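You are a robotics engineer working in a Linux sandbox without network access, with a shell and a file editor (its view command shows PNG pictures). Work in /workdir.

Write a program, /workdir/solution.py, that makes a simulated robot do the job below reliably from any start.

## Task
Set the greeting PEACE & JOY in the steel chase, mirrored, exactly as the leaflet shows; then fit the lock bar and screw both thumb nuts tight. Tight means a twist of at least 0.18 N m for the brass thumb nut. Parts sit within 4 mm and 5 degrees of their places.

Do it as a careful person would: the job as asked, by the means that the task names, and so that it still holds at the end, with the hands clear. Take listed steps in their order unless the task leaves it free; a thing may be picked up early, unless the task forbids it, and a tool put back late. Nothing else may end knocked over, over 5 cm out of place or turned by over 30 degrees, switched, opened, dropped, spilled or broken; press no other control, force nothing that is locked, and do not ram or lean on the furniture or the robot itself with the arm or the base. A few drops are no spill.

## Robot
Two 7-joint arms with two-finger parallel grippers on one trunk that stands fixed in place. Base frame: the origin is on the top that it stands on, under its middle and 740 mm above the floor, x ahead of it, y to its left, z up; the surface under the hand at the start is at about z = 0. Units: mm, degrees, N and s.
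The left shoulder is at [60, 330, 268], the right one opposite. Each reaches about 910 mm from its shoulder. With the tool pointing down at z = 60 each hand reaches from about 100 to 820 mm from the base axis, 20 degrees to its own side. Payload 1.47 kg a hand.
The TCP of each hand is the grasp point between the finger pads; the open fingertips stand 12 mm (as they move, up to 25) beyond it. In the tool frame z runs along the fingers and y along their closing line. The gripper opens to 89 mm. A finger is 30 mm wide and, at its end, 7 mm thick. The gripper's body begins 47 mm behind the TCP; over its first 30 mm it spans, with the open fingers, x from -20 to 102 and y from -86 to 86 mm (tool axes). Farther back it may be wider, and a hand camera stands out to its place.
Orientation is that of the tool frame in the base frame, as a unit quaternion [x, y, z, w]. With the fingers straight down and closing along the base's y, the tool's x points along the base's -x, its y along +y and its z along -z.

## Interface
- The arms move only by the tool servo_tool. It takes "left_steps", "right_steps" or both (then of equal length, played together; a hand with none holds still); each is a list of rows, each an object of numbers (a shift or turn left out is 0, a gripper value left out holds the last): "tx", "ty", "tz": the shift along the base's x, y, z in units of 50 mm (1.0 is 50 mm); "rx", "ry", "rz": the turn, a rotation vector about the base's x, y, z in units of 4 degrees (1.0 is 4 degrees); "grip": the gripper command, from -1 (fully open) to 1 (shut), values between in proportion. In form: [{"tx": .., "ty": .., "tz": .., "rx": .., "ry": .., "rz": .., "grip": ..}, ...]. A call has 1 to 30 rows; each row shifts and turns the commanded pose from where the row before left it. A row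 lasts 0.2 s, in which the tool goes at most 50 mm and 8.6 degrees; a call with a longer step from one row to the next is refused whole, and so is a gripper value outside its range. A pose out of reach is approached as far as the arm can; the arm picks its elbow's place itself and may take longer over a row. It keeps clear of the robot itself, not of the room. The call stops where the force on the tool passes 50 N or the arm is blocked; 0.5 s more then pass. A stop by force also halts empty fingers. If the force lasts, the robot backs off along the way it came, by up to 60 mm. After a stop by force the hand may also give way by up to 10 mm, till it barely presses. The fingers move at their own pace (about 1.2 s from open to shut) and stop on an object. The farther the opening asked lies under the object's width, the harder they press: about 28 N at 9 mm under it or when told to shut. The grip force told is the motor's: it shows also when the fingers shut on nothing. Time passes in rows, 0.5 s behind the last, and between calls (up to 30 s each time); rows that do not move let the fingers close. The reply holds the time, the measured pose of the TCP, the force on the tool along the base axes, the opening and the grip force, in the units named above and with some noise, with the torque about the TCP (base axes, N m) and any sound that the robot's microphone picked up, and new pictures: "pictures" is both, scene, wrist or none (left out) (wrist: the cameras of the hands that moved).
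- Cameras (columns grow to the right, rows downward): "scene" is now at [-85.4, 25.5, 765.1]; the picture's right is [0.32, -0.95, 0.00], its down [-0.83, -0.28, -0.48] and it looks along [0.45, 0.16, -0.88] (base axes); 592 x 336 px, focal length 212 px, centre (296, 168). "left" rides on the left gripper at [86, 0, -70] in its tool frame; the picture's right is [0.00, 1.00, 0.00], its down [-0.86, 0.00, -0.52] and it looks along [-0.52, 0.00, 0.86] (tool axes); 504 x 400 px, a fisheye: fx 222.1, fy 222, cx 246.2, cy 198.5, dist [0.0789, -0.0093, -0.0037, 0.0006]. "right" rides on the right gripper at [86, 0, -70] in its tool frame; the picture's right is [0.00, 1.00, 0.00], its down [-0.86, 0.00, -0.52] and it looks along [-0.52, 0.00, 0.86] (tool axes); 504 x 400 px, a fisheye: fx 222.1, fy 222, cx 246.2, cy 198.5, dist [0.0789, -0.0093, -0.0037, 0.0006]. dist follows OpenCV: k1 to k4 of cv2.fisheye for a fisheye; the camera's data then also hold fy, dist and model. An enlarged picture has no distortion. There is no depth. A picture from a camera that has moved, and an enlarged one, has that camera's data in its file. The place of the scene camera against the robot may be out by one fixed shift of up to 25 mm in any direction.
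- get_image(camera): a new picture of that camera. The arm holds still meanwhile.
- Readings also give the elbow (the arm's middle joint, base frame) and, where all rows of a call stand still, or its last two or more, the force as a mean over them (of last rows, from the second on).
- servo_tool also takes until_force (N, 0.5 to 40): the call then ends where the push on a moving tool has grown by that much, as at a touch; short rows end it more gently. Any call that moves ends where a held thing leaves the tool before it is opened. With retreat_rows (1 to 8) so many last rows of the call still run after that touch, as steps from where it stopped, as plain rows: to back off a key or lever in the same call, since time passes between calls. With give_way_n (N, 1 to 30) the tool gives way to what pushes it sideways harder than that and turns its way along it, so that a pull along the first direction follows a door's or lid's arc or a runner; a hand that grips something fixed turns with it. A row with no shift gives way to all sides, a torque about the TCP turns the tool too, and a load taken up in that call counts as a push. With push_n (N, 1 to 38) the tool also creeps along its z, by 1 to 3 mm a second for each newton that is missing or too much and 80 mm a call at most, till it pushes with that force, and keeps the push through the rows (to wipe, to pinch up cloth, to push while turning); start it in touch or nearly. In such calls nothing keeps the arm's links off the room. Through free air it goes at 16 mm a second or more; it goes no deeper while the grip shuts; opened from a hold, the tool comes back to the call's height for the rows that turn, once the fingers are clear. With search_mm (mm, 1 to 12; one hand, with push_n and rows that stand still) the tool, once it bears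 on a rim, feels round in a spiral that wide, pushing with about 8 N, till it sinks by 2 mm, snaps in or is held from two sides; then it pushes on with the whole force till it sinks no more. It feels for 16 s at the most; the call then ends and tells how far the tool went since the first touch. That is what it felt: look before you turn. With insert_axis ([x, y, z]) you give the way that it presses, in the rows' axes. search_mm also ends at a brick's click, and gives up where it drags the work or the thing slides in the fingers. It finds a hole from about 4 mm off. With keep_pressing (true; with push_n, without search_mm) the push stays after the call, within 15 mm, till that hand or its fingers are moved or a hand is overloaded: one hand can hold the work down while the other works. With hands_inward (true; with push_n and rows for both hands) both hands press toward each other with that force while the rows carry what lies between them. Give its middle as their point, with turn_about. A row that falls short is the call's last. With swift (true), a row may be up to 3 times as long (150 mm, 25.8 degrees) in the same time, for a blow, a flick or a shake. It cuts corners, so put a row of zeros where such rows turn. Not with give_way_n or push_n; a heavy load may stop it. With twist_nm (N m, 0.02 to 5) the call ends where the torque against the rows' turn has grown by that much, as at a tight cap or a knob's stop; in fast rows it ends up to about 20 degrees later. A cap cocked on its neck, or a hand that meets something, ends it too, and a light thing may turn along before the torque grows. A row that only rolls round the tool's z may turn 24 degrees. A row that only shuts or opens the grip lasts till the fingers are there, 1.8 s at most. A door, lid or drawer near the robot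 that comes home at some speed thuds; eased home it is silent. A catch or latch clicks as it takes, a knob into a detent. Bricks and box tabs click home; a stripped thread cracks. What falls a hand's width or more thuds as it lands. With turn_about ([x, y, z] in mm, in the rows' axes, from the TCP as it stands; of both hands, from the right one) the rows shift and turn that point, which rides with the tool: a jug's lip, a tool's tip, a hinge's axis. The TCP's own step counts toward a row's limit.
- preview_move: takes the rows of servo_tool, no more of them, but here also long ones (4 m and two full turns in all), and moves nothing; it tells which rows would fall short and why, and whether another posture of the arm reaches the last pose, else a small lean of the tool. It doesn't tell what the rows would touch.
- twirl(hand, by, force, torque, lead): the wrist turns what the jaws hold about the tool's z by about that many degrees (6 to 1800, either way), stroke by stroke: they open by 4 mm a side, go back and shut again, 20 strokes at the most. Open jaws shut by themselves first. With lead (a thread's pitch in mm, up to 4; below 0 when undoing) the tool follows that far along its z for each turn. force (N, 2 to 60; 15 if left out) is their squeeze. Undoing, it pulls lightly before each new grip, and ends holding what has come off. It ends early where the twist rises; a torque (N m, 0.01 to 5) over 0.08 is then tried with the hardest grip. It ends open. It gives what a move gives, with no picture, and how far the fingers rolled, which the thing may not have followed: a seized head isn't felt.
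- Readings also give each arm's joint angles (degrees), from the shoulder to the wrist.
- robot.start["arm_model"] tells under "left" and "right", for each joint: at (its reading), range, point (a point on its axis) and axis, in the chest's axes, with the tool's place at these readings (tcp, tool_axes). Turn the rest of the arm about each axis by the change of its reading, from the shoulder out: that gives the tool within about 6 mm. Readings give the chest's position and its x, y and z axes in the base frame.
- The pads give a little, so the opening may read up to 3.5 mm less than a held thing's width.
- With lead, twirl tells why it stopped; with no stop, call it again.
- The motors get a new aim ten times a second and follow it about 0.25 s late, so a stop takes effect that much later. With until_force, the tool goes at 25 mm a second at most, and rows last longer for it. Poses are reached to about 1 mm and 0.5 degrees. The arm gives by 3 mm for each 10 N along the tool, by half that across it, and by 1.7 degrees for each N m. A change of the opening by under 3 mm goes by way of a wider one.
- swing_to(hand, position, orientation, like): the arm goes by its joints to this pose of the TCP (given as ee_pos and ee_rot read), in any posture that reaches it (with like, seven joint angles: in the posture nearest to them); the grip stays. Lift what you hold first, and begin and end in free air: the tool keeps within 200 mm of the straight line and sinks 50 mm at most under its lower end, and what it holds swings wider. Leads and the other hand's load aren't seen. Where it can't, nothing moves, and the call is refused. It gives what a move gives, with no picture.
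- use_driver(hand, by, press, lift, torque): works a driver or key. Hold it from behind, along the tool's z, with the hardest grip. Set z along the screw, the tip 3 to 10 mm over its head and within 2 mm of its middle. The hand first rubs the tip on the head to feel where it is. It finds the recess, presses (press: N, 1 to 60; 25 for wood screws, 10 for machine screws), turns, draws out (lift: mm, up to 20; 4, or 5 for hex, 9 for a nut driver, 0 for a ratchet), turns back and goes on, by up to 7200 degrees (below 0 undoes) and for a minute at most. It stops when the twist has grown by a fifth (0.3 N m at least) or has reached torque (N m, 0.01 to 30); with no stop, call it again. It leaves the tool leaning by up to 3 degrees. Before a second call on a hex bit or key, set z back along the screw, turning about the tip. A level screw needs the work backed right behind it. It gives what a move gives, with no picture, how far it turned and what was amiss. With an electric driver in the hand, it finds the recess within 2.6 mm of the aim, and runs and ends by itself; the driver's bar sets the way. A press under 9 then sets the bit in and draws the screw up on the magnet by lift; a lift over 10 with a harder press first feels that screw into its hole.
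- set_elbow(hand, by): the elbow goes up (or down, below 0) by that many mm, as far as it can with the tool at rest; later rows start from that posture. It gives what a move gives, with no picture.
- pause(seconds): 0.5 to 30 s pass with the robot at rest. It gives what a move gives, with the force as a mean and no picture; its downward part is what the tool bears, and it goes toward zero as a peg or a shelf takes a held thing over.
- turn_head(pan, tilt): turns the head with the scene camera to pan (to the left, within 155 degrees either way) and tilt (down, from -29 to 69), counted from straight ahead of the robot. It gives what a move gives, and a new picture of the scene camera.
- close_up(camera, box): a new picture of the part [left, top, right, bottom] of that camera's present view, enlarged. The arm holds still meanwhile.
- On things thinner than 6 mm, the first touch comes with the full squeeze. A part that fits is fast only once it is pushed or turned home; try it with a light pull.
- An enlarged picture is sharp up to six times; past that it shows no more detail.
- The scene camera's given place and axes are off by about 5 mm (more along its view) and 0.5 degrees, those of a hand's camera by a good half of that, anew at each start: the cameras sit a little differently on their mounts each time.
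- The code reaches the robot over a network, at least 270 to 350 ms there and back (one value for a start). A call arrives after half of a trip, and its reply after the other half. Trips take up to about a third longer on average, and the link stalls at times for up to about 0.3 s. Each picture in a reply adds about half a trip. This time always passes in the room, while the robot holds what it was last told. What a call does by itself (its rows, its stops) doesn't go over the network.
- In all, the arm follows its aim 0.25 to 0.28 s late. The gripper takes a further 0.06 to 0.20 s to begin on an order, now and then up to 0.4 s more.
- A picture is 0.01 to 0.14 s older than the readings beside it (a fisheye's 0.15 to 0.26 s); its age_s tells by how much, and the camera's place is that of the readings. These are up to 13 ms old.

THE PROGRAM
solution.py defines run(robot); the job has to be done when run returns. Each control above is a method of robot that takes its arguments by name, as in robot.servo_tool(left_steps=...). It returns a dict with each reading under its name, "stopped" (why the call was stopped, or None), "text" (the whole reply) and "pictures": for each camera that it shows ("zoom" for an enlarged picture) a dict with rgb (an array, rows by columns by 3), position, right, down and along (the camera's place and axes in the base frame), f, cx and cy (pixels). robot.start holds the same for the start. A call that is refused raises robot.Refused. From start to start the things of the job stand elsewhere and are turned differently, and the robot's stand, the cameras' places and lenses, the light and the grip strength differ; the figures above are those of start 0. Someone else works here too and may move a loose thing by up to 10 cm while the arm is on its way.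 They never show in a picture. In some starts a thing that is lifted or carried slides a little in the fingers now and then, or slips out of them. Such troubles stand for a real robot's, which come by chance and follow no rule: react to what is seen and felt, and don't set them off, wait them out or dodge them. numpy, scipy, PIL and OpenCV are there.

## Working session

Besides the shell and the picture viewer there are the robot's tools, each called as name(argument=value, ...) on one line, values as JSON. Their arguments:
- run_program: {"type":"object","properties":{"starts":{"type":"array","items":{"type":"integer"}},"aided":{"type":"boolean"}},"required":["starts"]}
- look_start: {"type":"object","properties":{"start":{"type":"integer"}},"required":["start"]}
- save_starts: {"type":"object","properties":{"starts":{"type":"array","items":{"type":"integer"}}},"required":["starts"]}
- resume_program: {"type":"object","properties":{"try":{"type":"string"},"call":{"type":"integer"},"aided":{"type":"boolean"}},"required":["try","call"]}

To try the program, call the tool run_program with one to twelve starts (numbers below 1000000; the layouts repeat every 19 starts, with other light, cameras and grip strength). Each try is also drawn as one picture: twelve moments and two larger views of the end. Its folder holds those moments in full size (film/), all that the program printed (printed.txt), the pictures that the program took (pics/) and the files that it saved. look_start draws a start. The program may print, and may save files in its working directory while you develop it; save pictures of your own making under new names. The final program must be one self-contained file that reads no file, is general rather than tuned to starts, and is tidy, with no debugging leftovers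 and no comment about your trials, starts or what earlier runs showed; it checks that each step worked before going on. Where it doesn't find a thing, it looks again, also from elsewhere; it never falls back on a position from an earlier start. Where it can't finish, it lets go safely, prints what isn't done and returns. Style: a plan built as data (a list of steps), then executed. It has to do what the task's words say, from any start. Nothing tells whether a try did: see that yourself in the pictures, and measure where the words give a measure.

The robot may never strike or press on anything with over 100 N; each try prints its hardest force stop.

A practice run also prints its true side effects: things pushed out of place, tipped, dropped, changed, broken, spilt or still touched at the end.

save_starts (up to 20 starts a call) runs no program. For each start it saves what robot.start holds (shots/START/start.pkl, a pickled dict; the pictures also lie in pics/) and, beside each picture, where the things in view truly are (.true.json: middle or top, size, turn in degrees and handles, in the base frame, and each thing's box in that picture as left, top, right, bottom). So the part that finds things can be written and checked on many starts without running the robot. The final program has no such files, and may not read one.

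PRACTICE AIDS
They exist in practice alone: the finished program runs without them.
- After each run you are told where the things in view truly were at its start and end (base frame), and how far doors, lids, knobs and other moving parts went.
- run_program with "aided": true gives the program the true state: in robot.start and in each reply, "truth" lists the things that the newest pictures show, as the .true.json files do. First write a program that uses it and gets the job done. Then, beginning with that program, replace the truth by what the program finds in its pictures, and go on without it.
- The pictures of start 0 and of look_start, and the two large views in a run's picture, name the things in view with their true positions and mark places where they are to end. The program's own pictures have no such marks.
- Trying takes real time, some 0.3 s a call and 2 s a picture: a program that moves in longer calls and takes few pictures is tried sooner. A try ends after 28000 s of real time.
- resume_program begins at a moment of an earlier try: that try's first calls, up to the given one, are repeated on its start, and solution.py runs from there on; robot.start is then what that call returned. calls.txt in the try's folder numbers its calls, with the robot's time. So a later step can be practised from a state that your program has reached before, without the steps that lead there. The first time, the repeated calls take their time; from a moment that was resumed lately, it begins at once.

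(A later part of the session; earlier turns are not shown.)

```bash
cd /workdir && wc -l dev/src/*.py && cat dev/build.sh && cat dev/debug.py
```

```text
   36 dev/src/10_head.py
   59 dev/src/15_glyphs.py
  105 dev/src/20_geometry.py
  158 dev/src/30_shapes.py
  185 dev/src/40_vision.py
  217 dev/src/45_search.py
  187 dev/src/50_hand.py
  187 dev/src/60_bench.py
  222 dev/src/70_handling.py
  195 dev/src/80_job.py
 1551 total
#!/bin/bash
# -n: only dev/sol.py ; -f: final (no logging) ; default: with logging
cd /workdir/dev; cat src/*.py > sol.py; python3 -c "import sol" || exit 1
case "$1" in -n) ;; -f) cp sol.py ../solution.py;; *) cat sol.py debug.py $1 > ../solution.py;; esac


# ==== development logging ====
import pickle as _pk, builtins as _bi, time as _tm, traceback as _tb
np.set_printoptions(suppress=True, linewidth=200, precision=1)
_S = {'f': None, 'views': [], 'n': 0, 'bench': None}
def _log(*a):
    if _S['f']: _bi.print(*a, file=_S['f'], flush=True)
def _p(T, tool=False):
    e = Rotation.from_matrix((T @ DOWN if tool else T)[:3, :3]).as_euler('ZYX', degrees=True)
    return '(%.1f %.1f %.1f|%.1f %.1f %.1f)' % (*T[:3, 3], *e)
def print(*a):
    _bi.print('#%d' % _S['n'], *[str(x)[:130] for x in a]); _log('PRINT', *a)
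class _Rob:
    def __init__(s, r): s.r = r; s.start = r.start; s.Refused = r.Refused
    def __getattr__(s, name):
        def f(**k):
            try: rep = getattr(s.r, name)(**k)
            except s.Refused as e:
                _S['n'] += 1; _log('#%d' % _S['n'], name, 'REFUSED', e); raise
            _S['n'] += 1
            h = k.get('hand') or k.get('camera') or ('left' if 'left_steps' in k else 'right')
            extra = [l for l in rep['text'].split('\n') if not l.startswith(('left_', 'right_', 'time', 'chest', 'head pan', 'left joints', 'right joints'))]
            opts = {a: (len(b) if a.endswith('steps') else b) for a, b in k.items() if a not in ('box', 'hand', 'camera')}
            if name == 'close_up': return rep
            if name == 'preview_move':
                if 'fall short' in rep['text']: _log('#%d' % _S['n'], '  preview', opts, ' '.join(extra)[:260])
                return rep
            if h + '_ee_pos' in rep:
                T = frame(*rep[h + '_ee_pos']); T[:3, :3] = Rotation.from_quat(rep[h + '_ee_rot']).as_matrix()
                b = _S['bench']; hd = [x for x in b.hands if x.side == h][0]
                rel = 'load ' + _p(inverse(b.chase.pose) @ T @ hd.load.pose) if hd.load else ''
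                who = [fr.name for fr in _tb.extract_stack()[:-1] if fr.name not in ('call', 'servo', 'w')][-2:]
                _log('#%d' % _S['n'], 't%.0f' % rep['time'], h[0].upper(), '.'.join(who), list(opts.values()), _p(T, True), rel, 'w', rep[h + '_gripper_width'], 'F', rep[h + '_ft_force'],
                     'J3 %.0f' % rep[h + '_joint angles'][2], 'STOP ' + str(rep['stopped']).split('; the commanded')[0].replace('the force on the tool changed by as much as was asked','touch') if rep['stopped'] else '', ' | '.join(e for e in extra if str(rep['stopped']) not in e))
            return rep
        return f
_look = Hand.look
def _look2(self, box):
    v = _look(self, box); v.n = _S['n']
    _S['views'].append(dict(n=v.n, side=self.side, tool=v.tool, opening=v.opening, f=v.focal, c=v.centre, mount=v.mount, load=self.load and (self.load.kind, self.load.pose.copy()),
        chase=_S['bench'].chase and _S['bench'].chase.pose, fitted=[(p.kind, p.pose) for p in _S['bench'].fitted()], loose=[(p.kind, p.pose) for p in _S['bench'].loose],
        jpg=cv2.imencode('.jpg', v.rgb.astype(np.uint8), [cv2.IMWRITE_JPEG_QUALITY, 97, cv2.IMWRITE_JPEG_SAMPLING_FACTOR, cv2.IMWRITE_JPEG_SAMPLING_FACTOR_444])[1]))
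    return v
Hand.look = _look2
_fit = fit
def fit(views, shape, pose, *a, **k):
    r = _fit(views, shape, pose, *a, **k)
    who = _tb.extract_stack()[-2].name
    if _S['f'] and not who.startswith(('find_', '<')):
        _log('   v%d' % views[0].n, who, [n for n, s in SHAPES.items() if s is shape], _p(r[0]), 'd', _p(inverse(pose) @ r[0]), 'a %.2f' % r[1],
             'in chase ' + _p(inverse(_S['bench'].chase.pose) @ r[0]) if _S['bench'].chase and r[0][2, 3] > 5 else '')
    return r
_carry_out = carry_out
def carry_out(bench, step):
    _S['bench'] = bench; _log('==', step.title, 'cpu %.0f' % _tm.process_time())
    return _carry_out(bench, step)
_run = run
def run(robot):
    _S['f'] = open('out.txt', 'w')
    try: _run(_Rob(robot))
    finally: _pk.dump(_S['views'], open('views.pkl', 'wb'))
```

```bash
cd /workdir/dev/src && cat 10_head.py 20_geometry.py 30_shapes.py
```

```text
"""Set PEACE & JOY in the steel chase, fit the lock bar and tighten both thumb nuts.

The job is the list of steps that build_plan() returns; run() executes it. Lengths are in mm,
angles in degrees, and a pose is a 4 x 4 matrix in the base frame. A part's own frame has its
origin in the middle of its foot, x along the line of type, y toward the glyph's top and z up.
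"""
from collections import Counter
from dataclasses import dataclass
from functools import lru_cache
from itertools import islice, product
from typing import Callable

import cv2
import numpy as np
from scipy.ndimage import gaussian_filter1d
from scipy.spatial.transform import Rotation

# ---------------------------------------------------------------------------------------------
# The kit
# ---------------------------------------------------------------------------------------------

# The leaflet's two lines, each from the chase's closed end, and their channels' middles.
LINES = (
    ("star", "E", "C", "A", "E", "P", "star"),
    ("spacer", "tree", "Y", "O", "J", "&", "spacer"),
)
LINE_Y = (28.5, -28.5)
WIDTHS = {"P": 25, "E": 23, "A": 33, "C": 27, "&": 35, "J": 19, "O": 31, "Y": 29,
          "star": 30, "tree": 26, "spacer": 25}
BLOCK_LENGTH, BLOCK_HEIGHT, GLYPH_TOP = 36.0, 20.0, 23.0
BED_Z, RAIL_Z, STUD_Z = 8.0, 18.0, 32.0
WALL_X, RAIL_END_X, STUD_X = -105.0, 86.0, 101.7
STUD_Y = (40.0, -40.0)
BAR_SIZE = (28.0, 124.0, 12.0)
NUT_SIZE = (26.0, 26.0, 24.0)
LEAFLET_WIDTH, LEAFLET_LENGTH, LEAFLET_SLOPE = 420.0, 297.0, 60.0


# ---------------------------------------------------------------------------------------------
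# Geometry
# ---------------------------------------------------------------------------------------------

def frame(x=0.0, y=0.0, z=0.0, yaw=0.0, pitch=0.0, roll=0.0):
    """The pose at (x, y, z), turned about z, then about its own y, then about its own x."""
    pose = np.eye(4)
    pose[:3, :3] = Rotation.from_euler("ZYX", [yaw, pitch, roll], degrees=True).as_matrix()
    pose[:3, 3] = x, y, z
    return pose


def nudge(delta):
    """The pose given by a shift and a rotation vector."""
    pose = np.eye(4)
    pose[:3, :3] = cv2.Rodrigues(np.radians(delta[3:6]))[0]
    pose[:3, 3] = delta[:3]
    return pose


def shifted(pose, by):
    """The pose moved along the base axes."""
    moved = pose.copy()
    moved[:3, 3] += by
    return moved


def inverse(pose):
    return np.linalg.inv(pose)


def transform(pose, points):
    return np.asarray(points, float) @ pose[:3, :3].T + pose[:3, 3]


def wrapped(angle, period=360.0):
    return (angle + period / 2) % period - period / 2


def heading(vector):
    return float(np.degrees(np.arctan2(vector[1], vector[0])))


def yaw_of(pose):
    return heading(pose[:, 0])


def lean_of(pose):
    """The angle between a pose's z axis and straight up."""
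    return float(np.degrees(np.arccos(np.clip(pose[2, 2], -1, 1))))


def turn_between(start, end):
    """The rotation vector about the base axes that takes one pose's axes to the other's."""
    return Rotation.from_matrix(end[:3, :3] @ start[:3, :3].T).as_rotvec(degrees=True)


def apart(first, second):
    """The level distance between two poses."""
    return float(np.linalg.norm(first[:2, 3] - second[:2, 3]))


def unit(vectors):
    return vectors / (np.linalg.norm(vectors, axis=-1, keepdims=True) + 1e-12)


class Box:
    """A box between two corners of a frame."""

    def __init__(self, pose, low, high):
        self.pose, self.low, self.high = pose, np.array(low, float), np.array(high, float)
        self.into = inverse(pose)

    def at(self, pose):
        return Box(pose @ self.pose, self.low, self.high)

    def distance(self, points):
        """Signed distances of points from the box."""
        local = transform(self.into, points)
        over = np.maximum(self.low - local, local - self.high)
        return np.linalg.norm(np.maximum(over, 0), axis=-1) + np.minimum(over.max(axis=-1), 0)

    def hides(self, eye, points, margin):
        """Which sight lines from the eye to the points pass through the box grown by margin."""
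        start = transform(self.into, eye)
        along = transform(self.into, points) - start + 1e-9
        first, second = (self.low - margin - start) / along, (self.high + margin - start) / along
        enter = np.minimum(first, second).max(axis=-1)
        leave = np.maximum(first, second).min(axis=-1)
        return (enter < leave) & (enter < 1) & (leave > 0)


def fingertip(opening):
    """How far the fingertips stand beyond the TCP; they swing on 55 mm links."""
    return float(np.sqrt(55.0 ** 2 - (opening / 2 - 9.5) ** 2) - 29.8)


def finger_boxes(opening):
    """Each finger's plate and the rib on its back, in the tool frame."""
    tip, inner = fingertip(opening), opening / 2
    return [box for side in (frame(), frame(yaw=180)) for box in (
        Box(side, (-15.5, inner, tip - 60), (15.5, inner + 7, tip)),
        Box(side, (-10, inner + 7, tip - 60), (10, inner + 15, tip - 8)))]


# ---------------------------------------------------------------------------------------------
# Shapes: the edges by which a thing shows in a picture
# ---------------------------------------------------------------------------------------------

# How a thing's colour (red, green, blue) differs from what lies around it.
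YELLOWER, DARKER, REDDER, UNLIKE = (1, 0, -1), (-1, 0, 0), (0, -1, 0), (0, 0, 0)


def edge(start, end, face, other_face, contrast, spacing, crease=False):
    """Samples of one edge, as rows of point, tangent, its two faces' normals, contrast, crease.

    An edge counts where it is part of the outline; a crease also where both faces show.
    """
    start, end = np.array(start, float), np.array(end, float)
    count = int(round(np.linalg.norm(end - start) / spacing))
    points = start + ((np.arange(count) + 0.5) / max(count, 1))[:, None] * (end - start)
    rest = np.r_[unit(end - start), face, other_face, contrast, crease]
    return np.c_[points, np.tile(rest, (count, 1))]


def prism(outline, low, high, contrast, spacing, uprights=False, crease=False):
    """The edges of an anticlockwise outline raised from low (None: only its top) to high."""
    outline = np.array(outline, float)
    following = np.roll(outline, -1, axis=0)
    sides = np.c_[unit(following - outline)[:, ::-1] * (1, -1), np.zeros(len(outline))]
    edges = []
    for start, end, side, before in zip(outline, following, sides, np.roll(sides, 1, axis=0)):
        under = (0, 0, -1) + 0.01 * side if low is None else side
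        edges.append(edge([*start, high], [*end, high], (0, 0, 1), under, contrast, spacing, crease))
        if low is not None:
            edges.append(edge([*start, low], [*end, low], (0, 0, -1), side, contrast, spacing))
        if uprights:
            edges.append(edge([*start, low], [*start, high], side, before, contrast, spacing))
    return np.vstack(edges)


def rectangle(x_low, y_low, x_high, y_high):
    return [(x_low, y_low), (x_high, y_low), (x_high, y_high), (x_low, y_high)]


def circle(radius, y=0.0, corners=16):
    angles = np.arange(corners) * 2 * np.pi / corners
    return np.c_[np.cos(angles), np.sin(angles)] * radius / np.cos(np.pi / corners) + (0, y)


def glyph_outlines(kind):
    return [np.array([corner.split(",") for corner in text.split()], float) / 10
            for text in GLYPHS[kind]]


@dataclass(eq=False)
class Shape:
    edges: np.ndarray
    size: tuple       # along x, y and z
    solids: list      # boxes that fill it
    face: float       # height of the face by which it is found from above
    period: float     # the turn after which it looks the same; 0 if it is round

    def seen_from(self, eye):
        """Points, tangents, outward directions and contrasts of the edges that the eye sees."""
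        points, tangents, face, other_face, contrast, crease = np.split(
            self.edges, (3, 6, 9, 12, 15), axis=1)
        sight = unit(eye - points)
        shows, other_shows = (sight * face).sum(1) > 0, (sight * other_face).sum(1) > 0
        keep = (shows != other_shows) | (shows & (crease[:, 0] > 0))
        for solid in self.solids:
            keep &= ~solid.hides(eye, points, -1.0)
        return points[keep], tangents[keep], unit(face + other_face)[keep], contrast[keep]


def slab(width, length, height, contrast):
    """The edges and the solid of a slightly bevelled block."""
    x, y = width / 2 - 0.1, length / 2 - 0.1
    edges = prism(rectangle(-x, -y, x, y), 0.4, height - 0.5, contrast, 2.0, uprights=True,
                  crease=contrast == UNLIKE)
    return edges, [Box(frame(), (-x, -y, 0), (x, y, height))]


def block_shape(kind):
    width = WIDTHS[kind]
    if kind == "spacer":
        edges, solids = slab(width, BLOCK_LENGTH, BLOCK_HEIGHT, UNLIKE)
        return Shape(edges, (width, BLOCK_LENGTH, BLOCK_HEIGHT), solids, BLOCK_HEIGHT, 180)
    edges, solids = slab(width, BLOCK_LENGTH, BLOCK_HEIGHT, YELLOWER)
    ink = REDDER if kind == "star" else DARKER
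    relief = [prism(line, BLOCK_HEIGHT, GLYPH_TOP, ink, 1.8) for line in glyph_outlines(kind)]
    return Shape(np.vstack([edges, *relief]), (width, BLOCK_LENGTH, GLYPH_TOP), solids,
                 (BLOCK_HEIGHT + GLYPH_TOP) / 2, 180 if kind in ("O", "star") else 360)


def bar_shape():
    edges, solids = slab(*BAR_SIZE, UNLIKE)
    holes = [prism(circle(4.1, y), None, BAR_SIZE[2], UNLIKE, 1.5) for y in STUD_Y]
    top = edges[edges[:, 2] > BAR_SIZE[2] - 0.7]
    return Shape(np.vstack([top, *holes]), BAR_SIZE, solids, BAR_SIZE[2], 180)


def nut_shape():
    head = prism(circle(12.8, corners=40), 12.4, 23.4, YELLOWER, 2.0, uprights=True)
    neck = prism(circle(7.9, corners=28), 0.4, 11.0, YELLOWER, 2.0, uprights=True)
    solids = [Box(frame(yaw=yaw), (-12.6, -5, 11.5), (12.6, 5, 24)) for yaw in range(0, 180, 30)]
    bore = prism(circle(3.4), None, 23.6, DARKER, 1.3)
    return Shape(np.vstack([head, bore, neck[neck[:, 2] < 10.9]]), NUT_SIZE, solids, 23.4, 0)


def chase_shape():
    wall, end = WALL_X, RAIL_END_X
    half = [(-123, -64), (end, -64), (end, -47), (wall, -47), (wall, -10), (end, -10)]
    rails = prism(half + [(x, -y) for x, y in half[::-1]], BED_Z + 0.4, RAIL_Z - 0.5, DARKER, 4.0)
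    flush_with_bed = (rails[:, 2] < BED_Z + 1) & ((rails[:, 0] < -122) | (abs(rails[:, 1]) > 63))
    tag = prism(rectangle(-119, -58.3, -109, -36.3), None, RAIL_Z, YELLOWER, 1.5)
    solids = [Box(frame(), (-123, -64, 0), (123, 64, BED_Z)),
              Box(frame(), (-123, -64, 0), (wall, 64, RAIL_Z))]
    solids += [Box(frame(), (wall, low, 0), (end, high, RAIL_Z))
               for low, high in ((-64, -47), (-10, 10), (47, 64))]
    solids += [Box(frame(STUD_X, y), (-3, -3, 0), (3, 3, STUD_Z)) for y in STUD_Y]
    return Shape(np.vstack([rails[~flush_with_bed], tag]), (246, 128, STUD_Z), solids, RAIL_Z, 360)


def fingers_shape(opening):
    """The outline of both fingertips as the hand's own camera sees it, in the tool frame."""
    tip, inner, edges = fingertip(opening) - 1.8, opening / 2, []
    for side in (1, -1):
        pad, back = side * inner, side * (inner + 7.25)
        for start, end, face, other_face in (
                ((13, pad, tip), (-12, pad, tip), (0, -side, 0), (0, 0, 1)),
                ((-14.5, pad, tip - 3), (-14.5, pad, tip - 28), (0, -side, 0), (-1, 0, 0)),
                ((15.5, back, tip), (15.5, back, tip - 12), (1, 0, 0), (0, side, 0)),
                ((15.5, back - side, tip), (15.5, back - 4 * side, tip), (1, 0, 0), (0, 0, 1))):
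            edges.append(edge(start, end, face, other_face, DARKER, 0.7))
    return Shape(np.vstack(edges), (), [], 0, 360)


SHAPES = {kind: block_shape(kind) for kind in WIDTHS}
SHAPES.update(bar=bar_shape(), nut=nut_shape(), chase=chase_shape())


@dataclass(eq=False)
class Part:
    kind: str
    pose: np.ndarray

    @property
    def shape(self):
        return SHAPES[self.kind]

    @property
    def middle(self):
        return transform(self.pose, (0, 0, self.shape.size[2] / 2))

    def boxes(self):
        return [solid.at(self.pose) for solid in self.shape.solids]

    def corners(self):
        x, y, z = self.shape.size
        return transform(self.pose, list(product((-x / 2, x / 2), (-y / 2, y / 2), (0, z))))
```

```bash
cd /workdir/dev/src && cat 40_vision.py 45_search.py
```

```text
# ---------------------------------------------------------------------------------------------
# Vision: measuring poses by fitting edges
# ---------------------------------------------------------------------------------------------

CAMERA_AT = (86.0, 0.0, -70.0)
CAMERA_AXES = frame(pitch=-31.11) @ frame(yaw=90)
LEVEL, FREE = (0, 1, 5), (0, 1, 2, 3, 4, 5)


def tool_behind(picture):
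    """The tool's pose according to a hand camera's data."""
    axes = np.array([picture["right"], picture["down"], picture["along"]]).T
    tool = frame(*picture["position"])
    tool[:3, :3] = Rotation.from_matrix(axes @ CAMERA_AXES[:3, :3].T).as_matrix()
    return tool @ inverse(frame(*CAMERA_AT))


class View:
    """An enlarged picture of a hand camera, with the tool's pose at that moment.

    mount is that hand's correction of its camera's place; all its views share it.
    """

    def __init__(self, picture, tool, opening, mount):
        self.rgb = np.asarray(picture["rgb"], np.float32)
        self.focal, self.centre = picture["f"], np.array([picture["cx"], picture["cy"]])
        self.tool, self.opening, self.mount = tool, opening, mount
        self.fingers = [box.at(self.tool) for box in finger_boxes(opening)]

    def camera(self):
        return self.tool @ shifted(nudge(self.mount), CAMERA_AT) @ CAMERA_AXES

    def project(self, points):
        local = transform(inverse(self.camera()), points)
        return self.centre + self.focal * local[..., :2] / np.maximum(local[..., 2:], 1.0)

    def shows(self, points, hiders):
        """Which points lie inside the picture and behind none of the boxes."""
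        pixels, eye = self.project(points), self.camera()[:3, 3]
        shown = ((pixels > 3) & (pixels < np.array(self.rgb.shape[1::-1]) - 4)).all(axis=-1)
        for box in hiders:
            shown[shown] = ~box.hides(eye, points[shown], 0.8)
        return shown

    def colours(self, pixels, blur=0.0):
        image = cv2.GaussianBlur(self.rgb, (0, 0), blur) if blur > 0.4 else self.rgb
        return cv2.remap(image, pixels.astype(np.float32), None, cv2.INTER_LINEAR,
                         borderMode=cv2.BORDER_REPLICATE)

    def scale(self, point):
        """Pixels to the millimetre at a point."""
        return self.focal / max(transform(inverse(self.camera()), point)[2], 50.0)


class Match:
    """Where a view shows the edges of a shape, within reach (mm) of where a pose puts them."""

    def __init__(self, view, shape, pose, reach, hiders):
        eye = transform(inverse(pose), view.camera()[:3, 3])
        points, tangents, outward, contrast = shape.seen_from(eye)
        shown = view.shows(transform(pose, points), hiders)
        self.view, self.points = view, points[shown]
        self.share = shown.mean() if len(shown) else 0.0
        self.scale = view.scale(pose[:3, 3])
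        self.normals = self.found = np.zeros((0, 2))
        self.strength = np.zeros(0)
        if shown.any():
            pixels = view.project(transform(pose, self.points))
            along = unit(view.project(transform(pose, self.points + tangents[shown])) - pixels)
            outside = view.project(transform(pose, self.points + outward[shown])) - pixels
            normals = along[:, ::-1] * (1, -1)
            self.normals = normals * np.sign((normals * outside).sum(1))[:, None]
            self.search(pixels, along, contrast[shown], max(reach * self.scale, 2.5))

    def search(self, pixels, along, contrast, reach):
        offsets = np.arange(-round(2 * reach) - 5, round(2 * reach) + 6) / 2
        lines = pixels[:, None] + offsets[:, None] * self.normals[:, None]
        profile = np.mean([self.view.colours(lines + k * along[:, None]) for k in (-1, 0, 1)], 0)
        drop = -2 * gaussian_filter1d(profile, 1.6, axis=1, order=1)
        response = np.where(contrast.any(1)[:, None], (drop * contrast[:, None]).sum(2),
                            np.linalg.norm(drop, axis=2) / np.sqrt(3))
        liked = np.exp(-0.5 * (offsets / reach) ** 2)
        best, rows = (response * liked)[:, 5:-5].argmax(1) + 5, np.arange(len(pixels))
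        before, peak, after = (response[rows, best + k] for k in (-1, 0, 1))
        bend = np.minimum(before - 2 * peak + after, -1e-6)
        offset = offsets[best] + 0.25 * np.clip((before - after) / bend, -2, 2)
        self.found = pixels + offset[:, None] * self.normals
        self.strength = np.clip(peak / (0.02 * profile.mean() + 0.5), 0, 1)

    def misses(self, pose):
        """How many pixels each edge point lies from the edge found for it."""
        pixels = self.view.project(transform(pose, self.points))
        return ((pixels - self.found) * self.normals).sum(1)

    def weights(self, pose, reach):
        spread = max(0.35 * reach * self.scale, 0.6)
        return self.strength / (1 + (self.misses(pose) / spread) ** 2)

    def hits(self, pose):
        return self.strength * (abs(self.misses(pose)) < max(0.9, 0.4 * self.scale))


def improvement(misses, weights, count, stiffness, strain=0.0):
    """One weighted Gauss-Newton step for count unknowns, each held back by a spring."""
    now = misses(np.zeros(count))
    slopes = np.column_stack([(misses(step) - now) / 0.01 for step in 0.01 * np.eye(count)])
    normal = slopes.T @ (slopes * weights[:, None]) + np.eye(count) * stiffness
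    return -np.linalg.solve(normal, slopes.T @ (weights * now) + stiffness * strain)


def fit(views, shape, pose, freedoms=LEVEL, reaches=(3, 2, 1.2, 1.2), hiders=()):
    """The pose that best puts a shape's edges on those seen, and the share of edges that agree."""
    freedoms = [k for k in freedoms if k != 5 or shape.period]
    middle = frame(z=shape.size[2] / 2)
    foot = inverse(middle)

    def changed(step):
        delta = np.zeros(6)
        delta[freedoms] = step
        return pose @ middle @ nudge(delta) @ foot

    def misses(step):
        trial = changed(step)
        return np.concatenate([match.misses(trial) for match in matches])

    for reach in reaches:
        matches = [Match(view, shape, pose, reach, [*view.fingers, *hiders]) for view in views]
        matches = [match for match in matches if match.share > 0.1 and len(match.points) > 15]
        if not matches:
            return pose, 0.0
        views = [match.view for match in matches]
        for _ in range(2):
            weights = np.concatenate([match.weights(pose, reach) for match in matches])
            pose = changed(improvement(misses, weights, len(freedoms), 0.3))
    return pose, float(np.concatenate([match.hits(pose) for match in matches]).mean())


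def best_fit(views, shape, guesses, freedoms, hiders=()):
    """The best of the fits from several first guesses; a convincing one ends the search."""
    best = None, -1.0
    for guess in guesses:
        best = max(best, fit(views, shape, guess, freedoms, hiders=hiders), key=lambda found: found[1])
        if best[1] > 0.85:
            break
    return best


def fit_held(view, load):
    """The pose in the tool frame of a part that may have slid or swung between the pads."""
    swing = 3 + int(abs(load.pose[1, :3]).argmax())
    pinch = frame(z=fingertip(view.opening) - 5)
    guesses = (view.tool @ pinch @ frame(x, 0, z, pitch=pitch) @ inverse(pinch) @ load.pose
               for z, x, pitch in product((0, 4), (0, 4, -4, 8, -8), (0, 4, -4, 9, -9, 15, -15)))
    pose, agreement = best_fit([view], load.shape, guesses, sorted({0, 1, 2, swing, 5}))
    return inverse(view.tool) @ pose, agreement


def calibrate(finger_view, chase_views=(), chase=None):
    """Correct a camera's mount till its fingers and the chase show where they are; True if so."""
    mount, fingers = finger_view.mount, fingers_shape(finger_view.opening)
    chase = frame() if chase is None else chase

    def poses(step):
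        return [finger_view.tool] + [chase @ frame(*step[6:8], 0, step[8])] * len(chase_views)

    def misses(step):
        mount[:] += step[:6]
        result = np.concatenate([match.misses(pose) for match, pose in zip(matches, poses(step))])
        mount[:] -= step[:6]
        return result

    turn_stiffness = 30.0 if chase_views else 1e5
    stiffness = np.repeat([0.3, turn_stiffness, 0.3], 3)
    for reach in (3, 2, 1.2, 1.2) if chase_views else (8, 6, 4, 2, 1):
        matches = [Match(finger_view, fingers, finger_view.tool, reach, ())]
        matches += [Match(view, SHAPES["chase"], chase, reach, view.fingers) for view in chase_views]
        for _ in range(2):
            weights = [match.weights(pose, reach) for match, pose in zip(matches, poses(np.zeros(9)))]
            weights[0] = weights[0] * 0.3
            step = improvement(misses, np.concatenate(weights), 9, stiffness, np.r_[mount, 0, 0, 0])
            mount[:] += step[:6]
            chase = chase @ frame(*step[6:8], 0, step[8])
    return matches[0].hits(finger_view.tool).mean() > 0.7


# ---------------------------------------------------------------------------------------------
# Vision: finding things in a plan view of the table
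# ---------------------------------------------------------------------------------------------

CELL = 1.5
AGREED = 0.45   # the share of a shape's edges that must be seen where a pose puts them


class Plan:
    """Views merged on a level plane; rows run along the base's x and columns along its y."""

    def __init__(self, views, area, height, cell, feature):
        (x_low, y_low), (x_high, y_high) = area
        grid = np.meshgrid(np.arange(x_low, x_high, cell), np.arange(y_low, y_high, cell),
                           [height], indexing="ij")
        self.points, self.cell = np.concatenate(grid, axis=2), cell
        total, weight = 0.0, 1e-9
        for view in views:
            sight = self.points - view.camera()[:3, 3]
            shown = view.shows(self.points, view.fingers).astype(np.uint8)
            shown = cv2.erode(shown, np.ones((5, 5), np.uint8))
            trust = (shown * unit(sight)[..., 2] ** 12)[..., None]
            blur = 0.4 * cell * view.focal / abs(sight[0, 0, 2])
            total = total + trust * feature(view.colours(view.project(self.points), blur), view)
            weight = weight + trust
        self.image = (total / weight).astype(np.float32)
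        self.seen = weight[..., 0] > 1e-6

    def correlate(self, template):
        pad = len(template) // 2
        padded = np.pad(self.image, ((pad, pad), (pad, pad), (0, 0)))
        return cv2.matchTemplate(padded, template, cv2.TM_CCORR)

    def peaks(self, score, least, spacing, most):
        """The cells of the highest scores, at least spacing apart."""
        score, cells = score.copy(), []
        while len(cells) < most and score.max() > least:
            cell = np.unravel_index(score.argmax(), score.shape)
            score[np.linalg.norm(self.points - self.points[cell], axis=2) < spacing] = -np.inf
            cells.append(cell)
        return cells


def slopes_of(colours):
    """The change of log colour from cell to cell along x and along y."""
    image = cv2.GaussianBlur(np.log(colours + 12), (0, 0), 0.6)
    return cv2.Sobel(image, -1, 0, 1) / 8, cv2.Sobel(image, -1, 1, 0) / 8


def edge_feature(colours, view):
    """Edges as vectors of twice their direction, so that either polarity counts alike."""
    dx, dy = slopes_of(colours)
    doubled = np.dstack([(dx * dx - dy * dy).mean(2), (2 * dx * dy).mean(2)])
    return doubled / (np.linalg.norm(doubled, axis=2, keepdims=True) + 0.02 ** 2)


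def rise_feature(colours, view):
    """Edges as vectors toward their brighter side."""
    rise = np.dstack([slope.mean(2) for slope in slopes_of(colours)])
    return rise / (np.linalg.norm(rise, axis=2, keepdims=True) + 0.03)


def ink_feature(colours, view):
    """Lightness in which every glyph is dark on its wood, and warmth against the grey table."""
    grey = np.median(view.rgb[::8, ::8].reshape(-1, 3), axis=0)
    red, green, blue = np.moveaxis((colours + 4) / (grey + 4), 2, 0)
    return np.dstack([np.minimum(0.8 * red, green), (red - blue) / (red + green + blue)])


def outline_template(shape, yaw, cell):
    """The edge_feature of a shape's top face, scaled so that a perfect match scores one."""
    top = shape.edges[abs(shape.edges[:, 2] - shape.face) < 0.7]
    turn = frame(yaw=yaw)
    half = int(np.hypot(*shape.size[:2]) / 2 / cell) + 2
    cells = np.round(transform(turn, top[:, :3])[:, :2] / cell).astype(int) + half
    x, y, _ = transform(turn, top[:, 3:6]).T
    template = np.zeros((2 * half + 1, 2 * half + 1, 2), np.float32)
    np.add.at(template, tuple(cells.T), np.c_[y * y - x * x, -2 * x * y] / len(top))
    return template


def find_by_outline(views, kind, area, floor, least, allowed=True):
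    """Upright things of one kind whose outline scores at least so much, the best first."""
    shape = SHAPES[kind]
    cell = 2 * CELL if kind == "chase" else CELL
    plan = Plan(views, area, floor + shape.face, cell, edge_feature)
    yaws = np.arange(0, shape.period or 1, np.degrees(2.5 * cell / np.hypot(*shape.size[:2])))
    scores = np.array([plan.correlate(outline_template(shape, yaw, cell)) for yaw in yaws])
    for row, column in plan.peaks(scores.max(0) * allowed, least, 22, 6):
        x, y, _ = plan.points[row, column]
        pose = frame(x, y, floor, yaws[scores[:, row, column].argmax()])
        pose, agreement = fit(views, shape, pose, reaches=(2 * cell, 2, 1.2, 1.2))
        if agreement > AGREED or kind == "chase":
            yield Part(kind, pose)


@lru_cache(maxsize=None)
def glyph_templates(cell, half):
    """Every glyph at every tenth degree: labels, patterns of zero mean and unit length, masks."""
    labels, patterns, masks, fine, size = [], [], [], 6, 2 * half + 1

    def drawn(outlines, yaw):
        canvas = np.zeros((size * fine, size * fine), np.float32)
        turned = [np.array(line) @ frame(yaw=yaw)[:2, :2].T for line in outlines]
        corners = [np.round(line[:, ::-1] * fine / cell + (size * fine - 1) / 2) for line in turned]
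        cv2.fillPoly(canvas, [line.astype(np.int32) for line in corners], 1.0)
        canvas = cv2.GaussianBlur(canvas, (0, 0), 0.5 * fine)
        return cv2.resize(canvas, (size, size), interpolation=cv2.INTER_AREA).ravel()

    for kind in GLYPHS:
        x, y = WIDTHS[kind] / 2, BLOCK_LENGTH / 2
        for yaw in range(0, SHAPES[kind].period, 10):
            mask = drawn([rectangle(-x, -y, x, y)], yaw) > 0.8
            pattern = -drawn(glyph_outlines(kind), yaw)
            labels.append((kind, yaw))
            patterns.append(unit((pattern - pattern[mask].mean()) * mask))
            masks.append(mask)
    return labels, np.array(patterns, np.float32), np.array(masks, np.float32)


def likeness(views, kind, pose):
    """The correlation of what the views show on a type block's face with its glyph."""
    x, y = np.meshgrid(np.arange(1, WIDTHS[kind] - 0.9, 0.5) - WIDTHS[kind] / 2,
                       np.arange(1, BLOCK_LENGTH - 0.9, 0.5) - BLOCK_LENGTH / 2)
    points = transform(pose, np.dstack([x, y, np.full_like(x, GLYPH_TOP)]))
    total, weight = 0.0, 1e-9
    for view in views:
        shown = view.shows(points, view.fingers)
        sight = unit(transform(inverse(pose), view.camera()[:3, 3]) - (0, 0, GLYPH_TOP))
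        if shown.mean() < 0.7 or sight[2] < 0.25:
            continue
        wood = np.ones(x.shape, np.float32)
        for depth in np.linspace(0, GLYPH_TOP - BLOCK_HEIGHT, 5):
            origin = (x[0, 0], y[0, 0]) - depth * sight[:2] / sight[2]
            corners = [np.round((line - origin) * 16).astype(np.int32) for line in glyph_outlines(kind)]
            cv2.fillPoly(wood, corners, 0.0, shift=3)
        lightness = ink_feature(view.colours(view.project(points)), view)[..., 0][shown]
        expected = cv2.GaussianBlur(wood, (0, 0), 1.0)[shown]
        total += sight[2] ** 8 * unit(lightness - lightness.mean()) @ unit(expected - expected.mean())
        weight += sight[2] ** 8
    return float(total / weight)


def find_type(views, plan, floor, allowed):
    """The type blocks that stand face up in a plan of ink_feature."""
    half = 17
    labels, patterns, masks = glyph_templates(plan.cell, half)
    windows = np.lib.stride_tricks.sliding_window_view(
        np.pad(plan.image[..., 0], half), (2 * half + 1, 2 * half + 1))

    def scores(rows, columns):
        patches = windows[rows, columns].reshape(len(rows), -1)
        spread = patches ** 2 @ masks.T - (patches @ masks.T) ** 2 / masks.sum(1)
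        return patches @ patterns.T / np.sqrt(np.maximum(spread, 0) + 0.5)

    best = np.zeros(allowed.shape, np.float32)
    cells = np.argwhere(allowed)
    for first in range(0, len(cells), 4000):
        rows, columns = cells[first:first + 4000].T
        best[rows, columns] = scores(rows, columns).max(1)
    blocks = []
    for row, column in plan.peaks(best, 0.6, 10, 40):
        kind, yaw = labels[scores([row], [column]).argmax()]
        pose = frame(*plan.points[row, column, :2], floor, yaw)
        if all(apart(pose, block.pose) > 18 for block in blocks):
            pose, agreement = fit(views, SHAPES[kind], pose)
            if agreement > AGREED and likeness(views, kind, pose) > 0.55:
                blocks.append(Part(kind, pose))
    return blocks


def bore_shade(views, nut):
    """How light the middle of a nut's head is against the ring round it; a knob has no bore."""
    rings = np.array([np.c_[circle(radius), np.full(16, NUT_SIZE[2] - 1)] for radius in (1, 7)])
    points = transform(nut.pose, rings)
    shades = [view.colours(view.project(points))[..., 0] for view in views
              if view.shows(points, view.fingers).all()]
    return min((bore.mean() / np.percentile(ring, 20) for bore, ring in shades), default=1.0)


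def find_parts(views, area, taken, floor=0.0):
    """The kit's parts that stand upright on a floor within an area, outside the boxes taken."""
    plan = Plan(views, area, floor + SHAPES["E"].face, CELL, ink_feature)
    warmth = cv2.blur(plan.image[..., 1], (13, 13))
    wooden = cv2.blur((plan.image[..., 1] > 0.1).astype(np.float32), (21, 21)) > 0.2
    feet = plan.points * (1, 1, 0) + (0, 0, floor + 7)

    def free(parts):
        boxes = [*taken, *(box for part in parts for box in part.boxes())]
        return np.all([plan.seen, *(box.distance(feet) > 6 for box in boxes)], axis=0)

    parts = list(find_by_outline(views, "bar", area, floor, 0.75, free([])))
    brass = find_by_outline(views, "nut", area, floor, 0.75, free(parts) & (warmth > 0.2))
    parts += [nut for nut in brass if bore_shade(views, nut) < 0.75]
    parts += find_type(views, plan, floor, free(parts) & wooden)
    parts += find_by_outline(views, "spacer", area, floor, 0.58, free(parts) & (warmth < 0.02))
    return parts


def find_leaflet(views, area):
    """The pose of the middle of the leaflet's foot, x pointing behind it; None if not seen."""
    cell = 4.0
    plan = Plan(views, area, 0.0, cell, rise_feature)
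    half = int(LEAFLET_WIDTH / 2 / cell) + 1
    foot = np.outer(np.arange(1 - half, half), (0, 1, 0))
    best, pose = 0.35, None
    for yaw in np.arange(-30, 30.1, 1.0):
        turn = frame(yaw=yaw)
        template = np.zeros((2 * half + 1, 2 * half + 1, 2), np.float32)
        cells = np.round(transform(turn, foot)[:, :2]).astype(int) + half
        np.add.at(template, tuple(cells.T), turn[:2, 0] / len(foot))
        score = plan.correlate(template)
        for peak in plan.peaks(score, best, 1, 1):
            best, pose = score[peak], frame(*plan.points[peak], yaw)
    return pose
```

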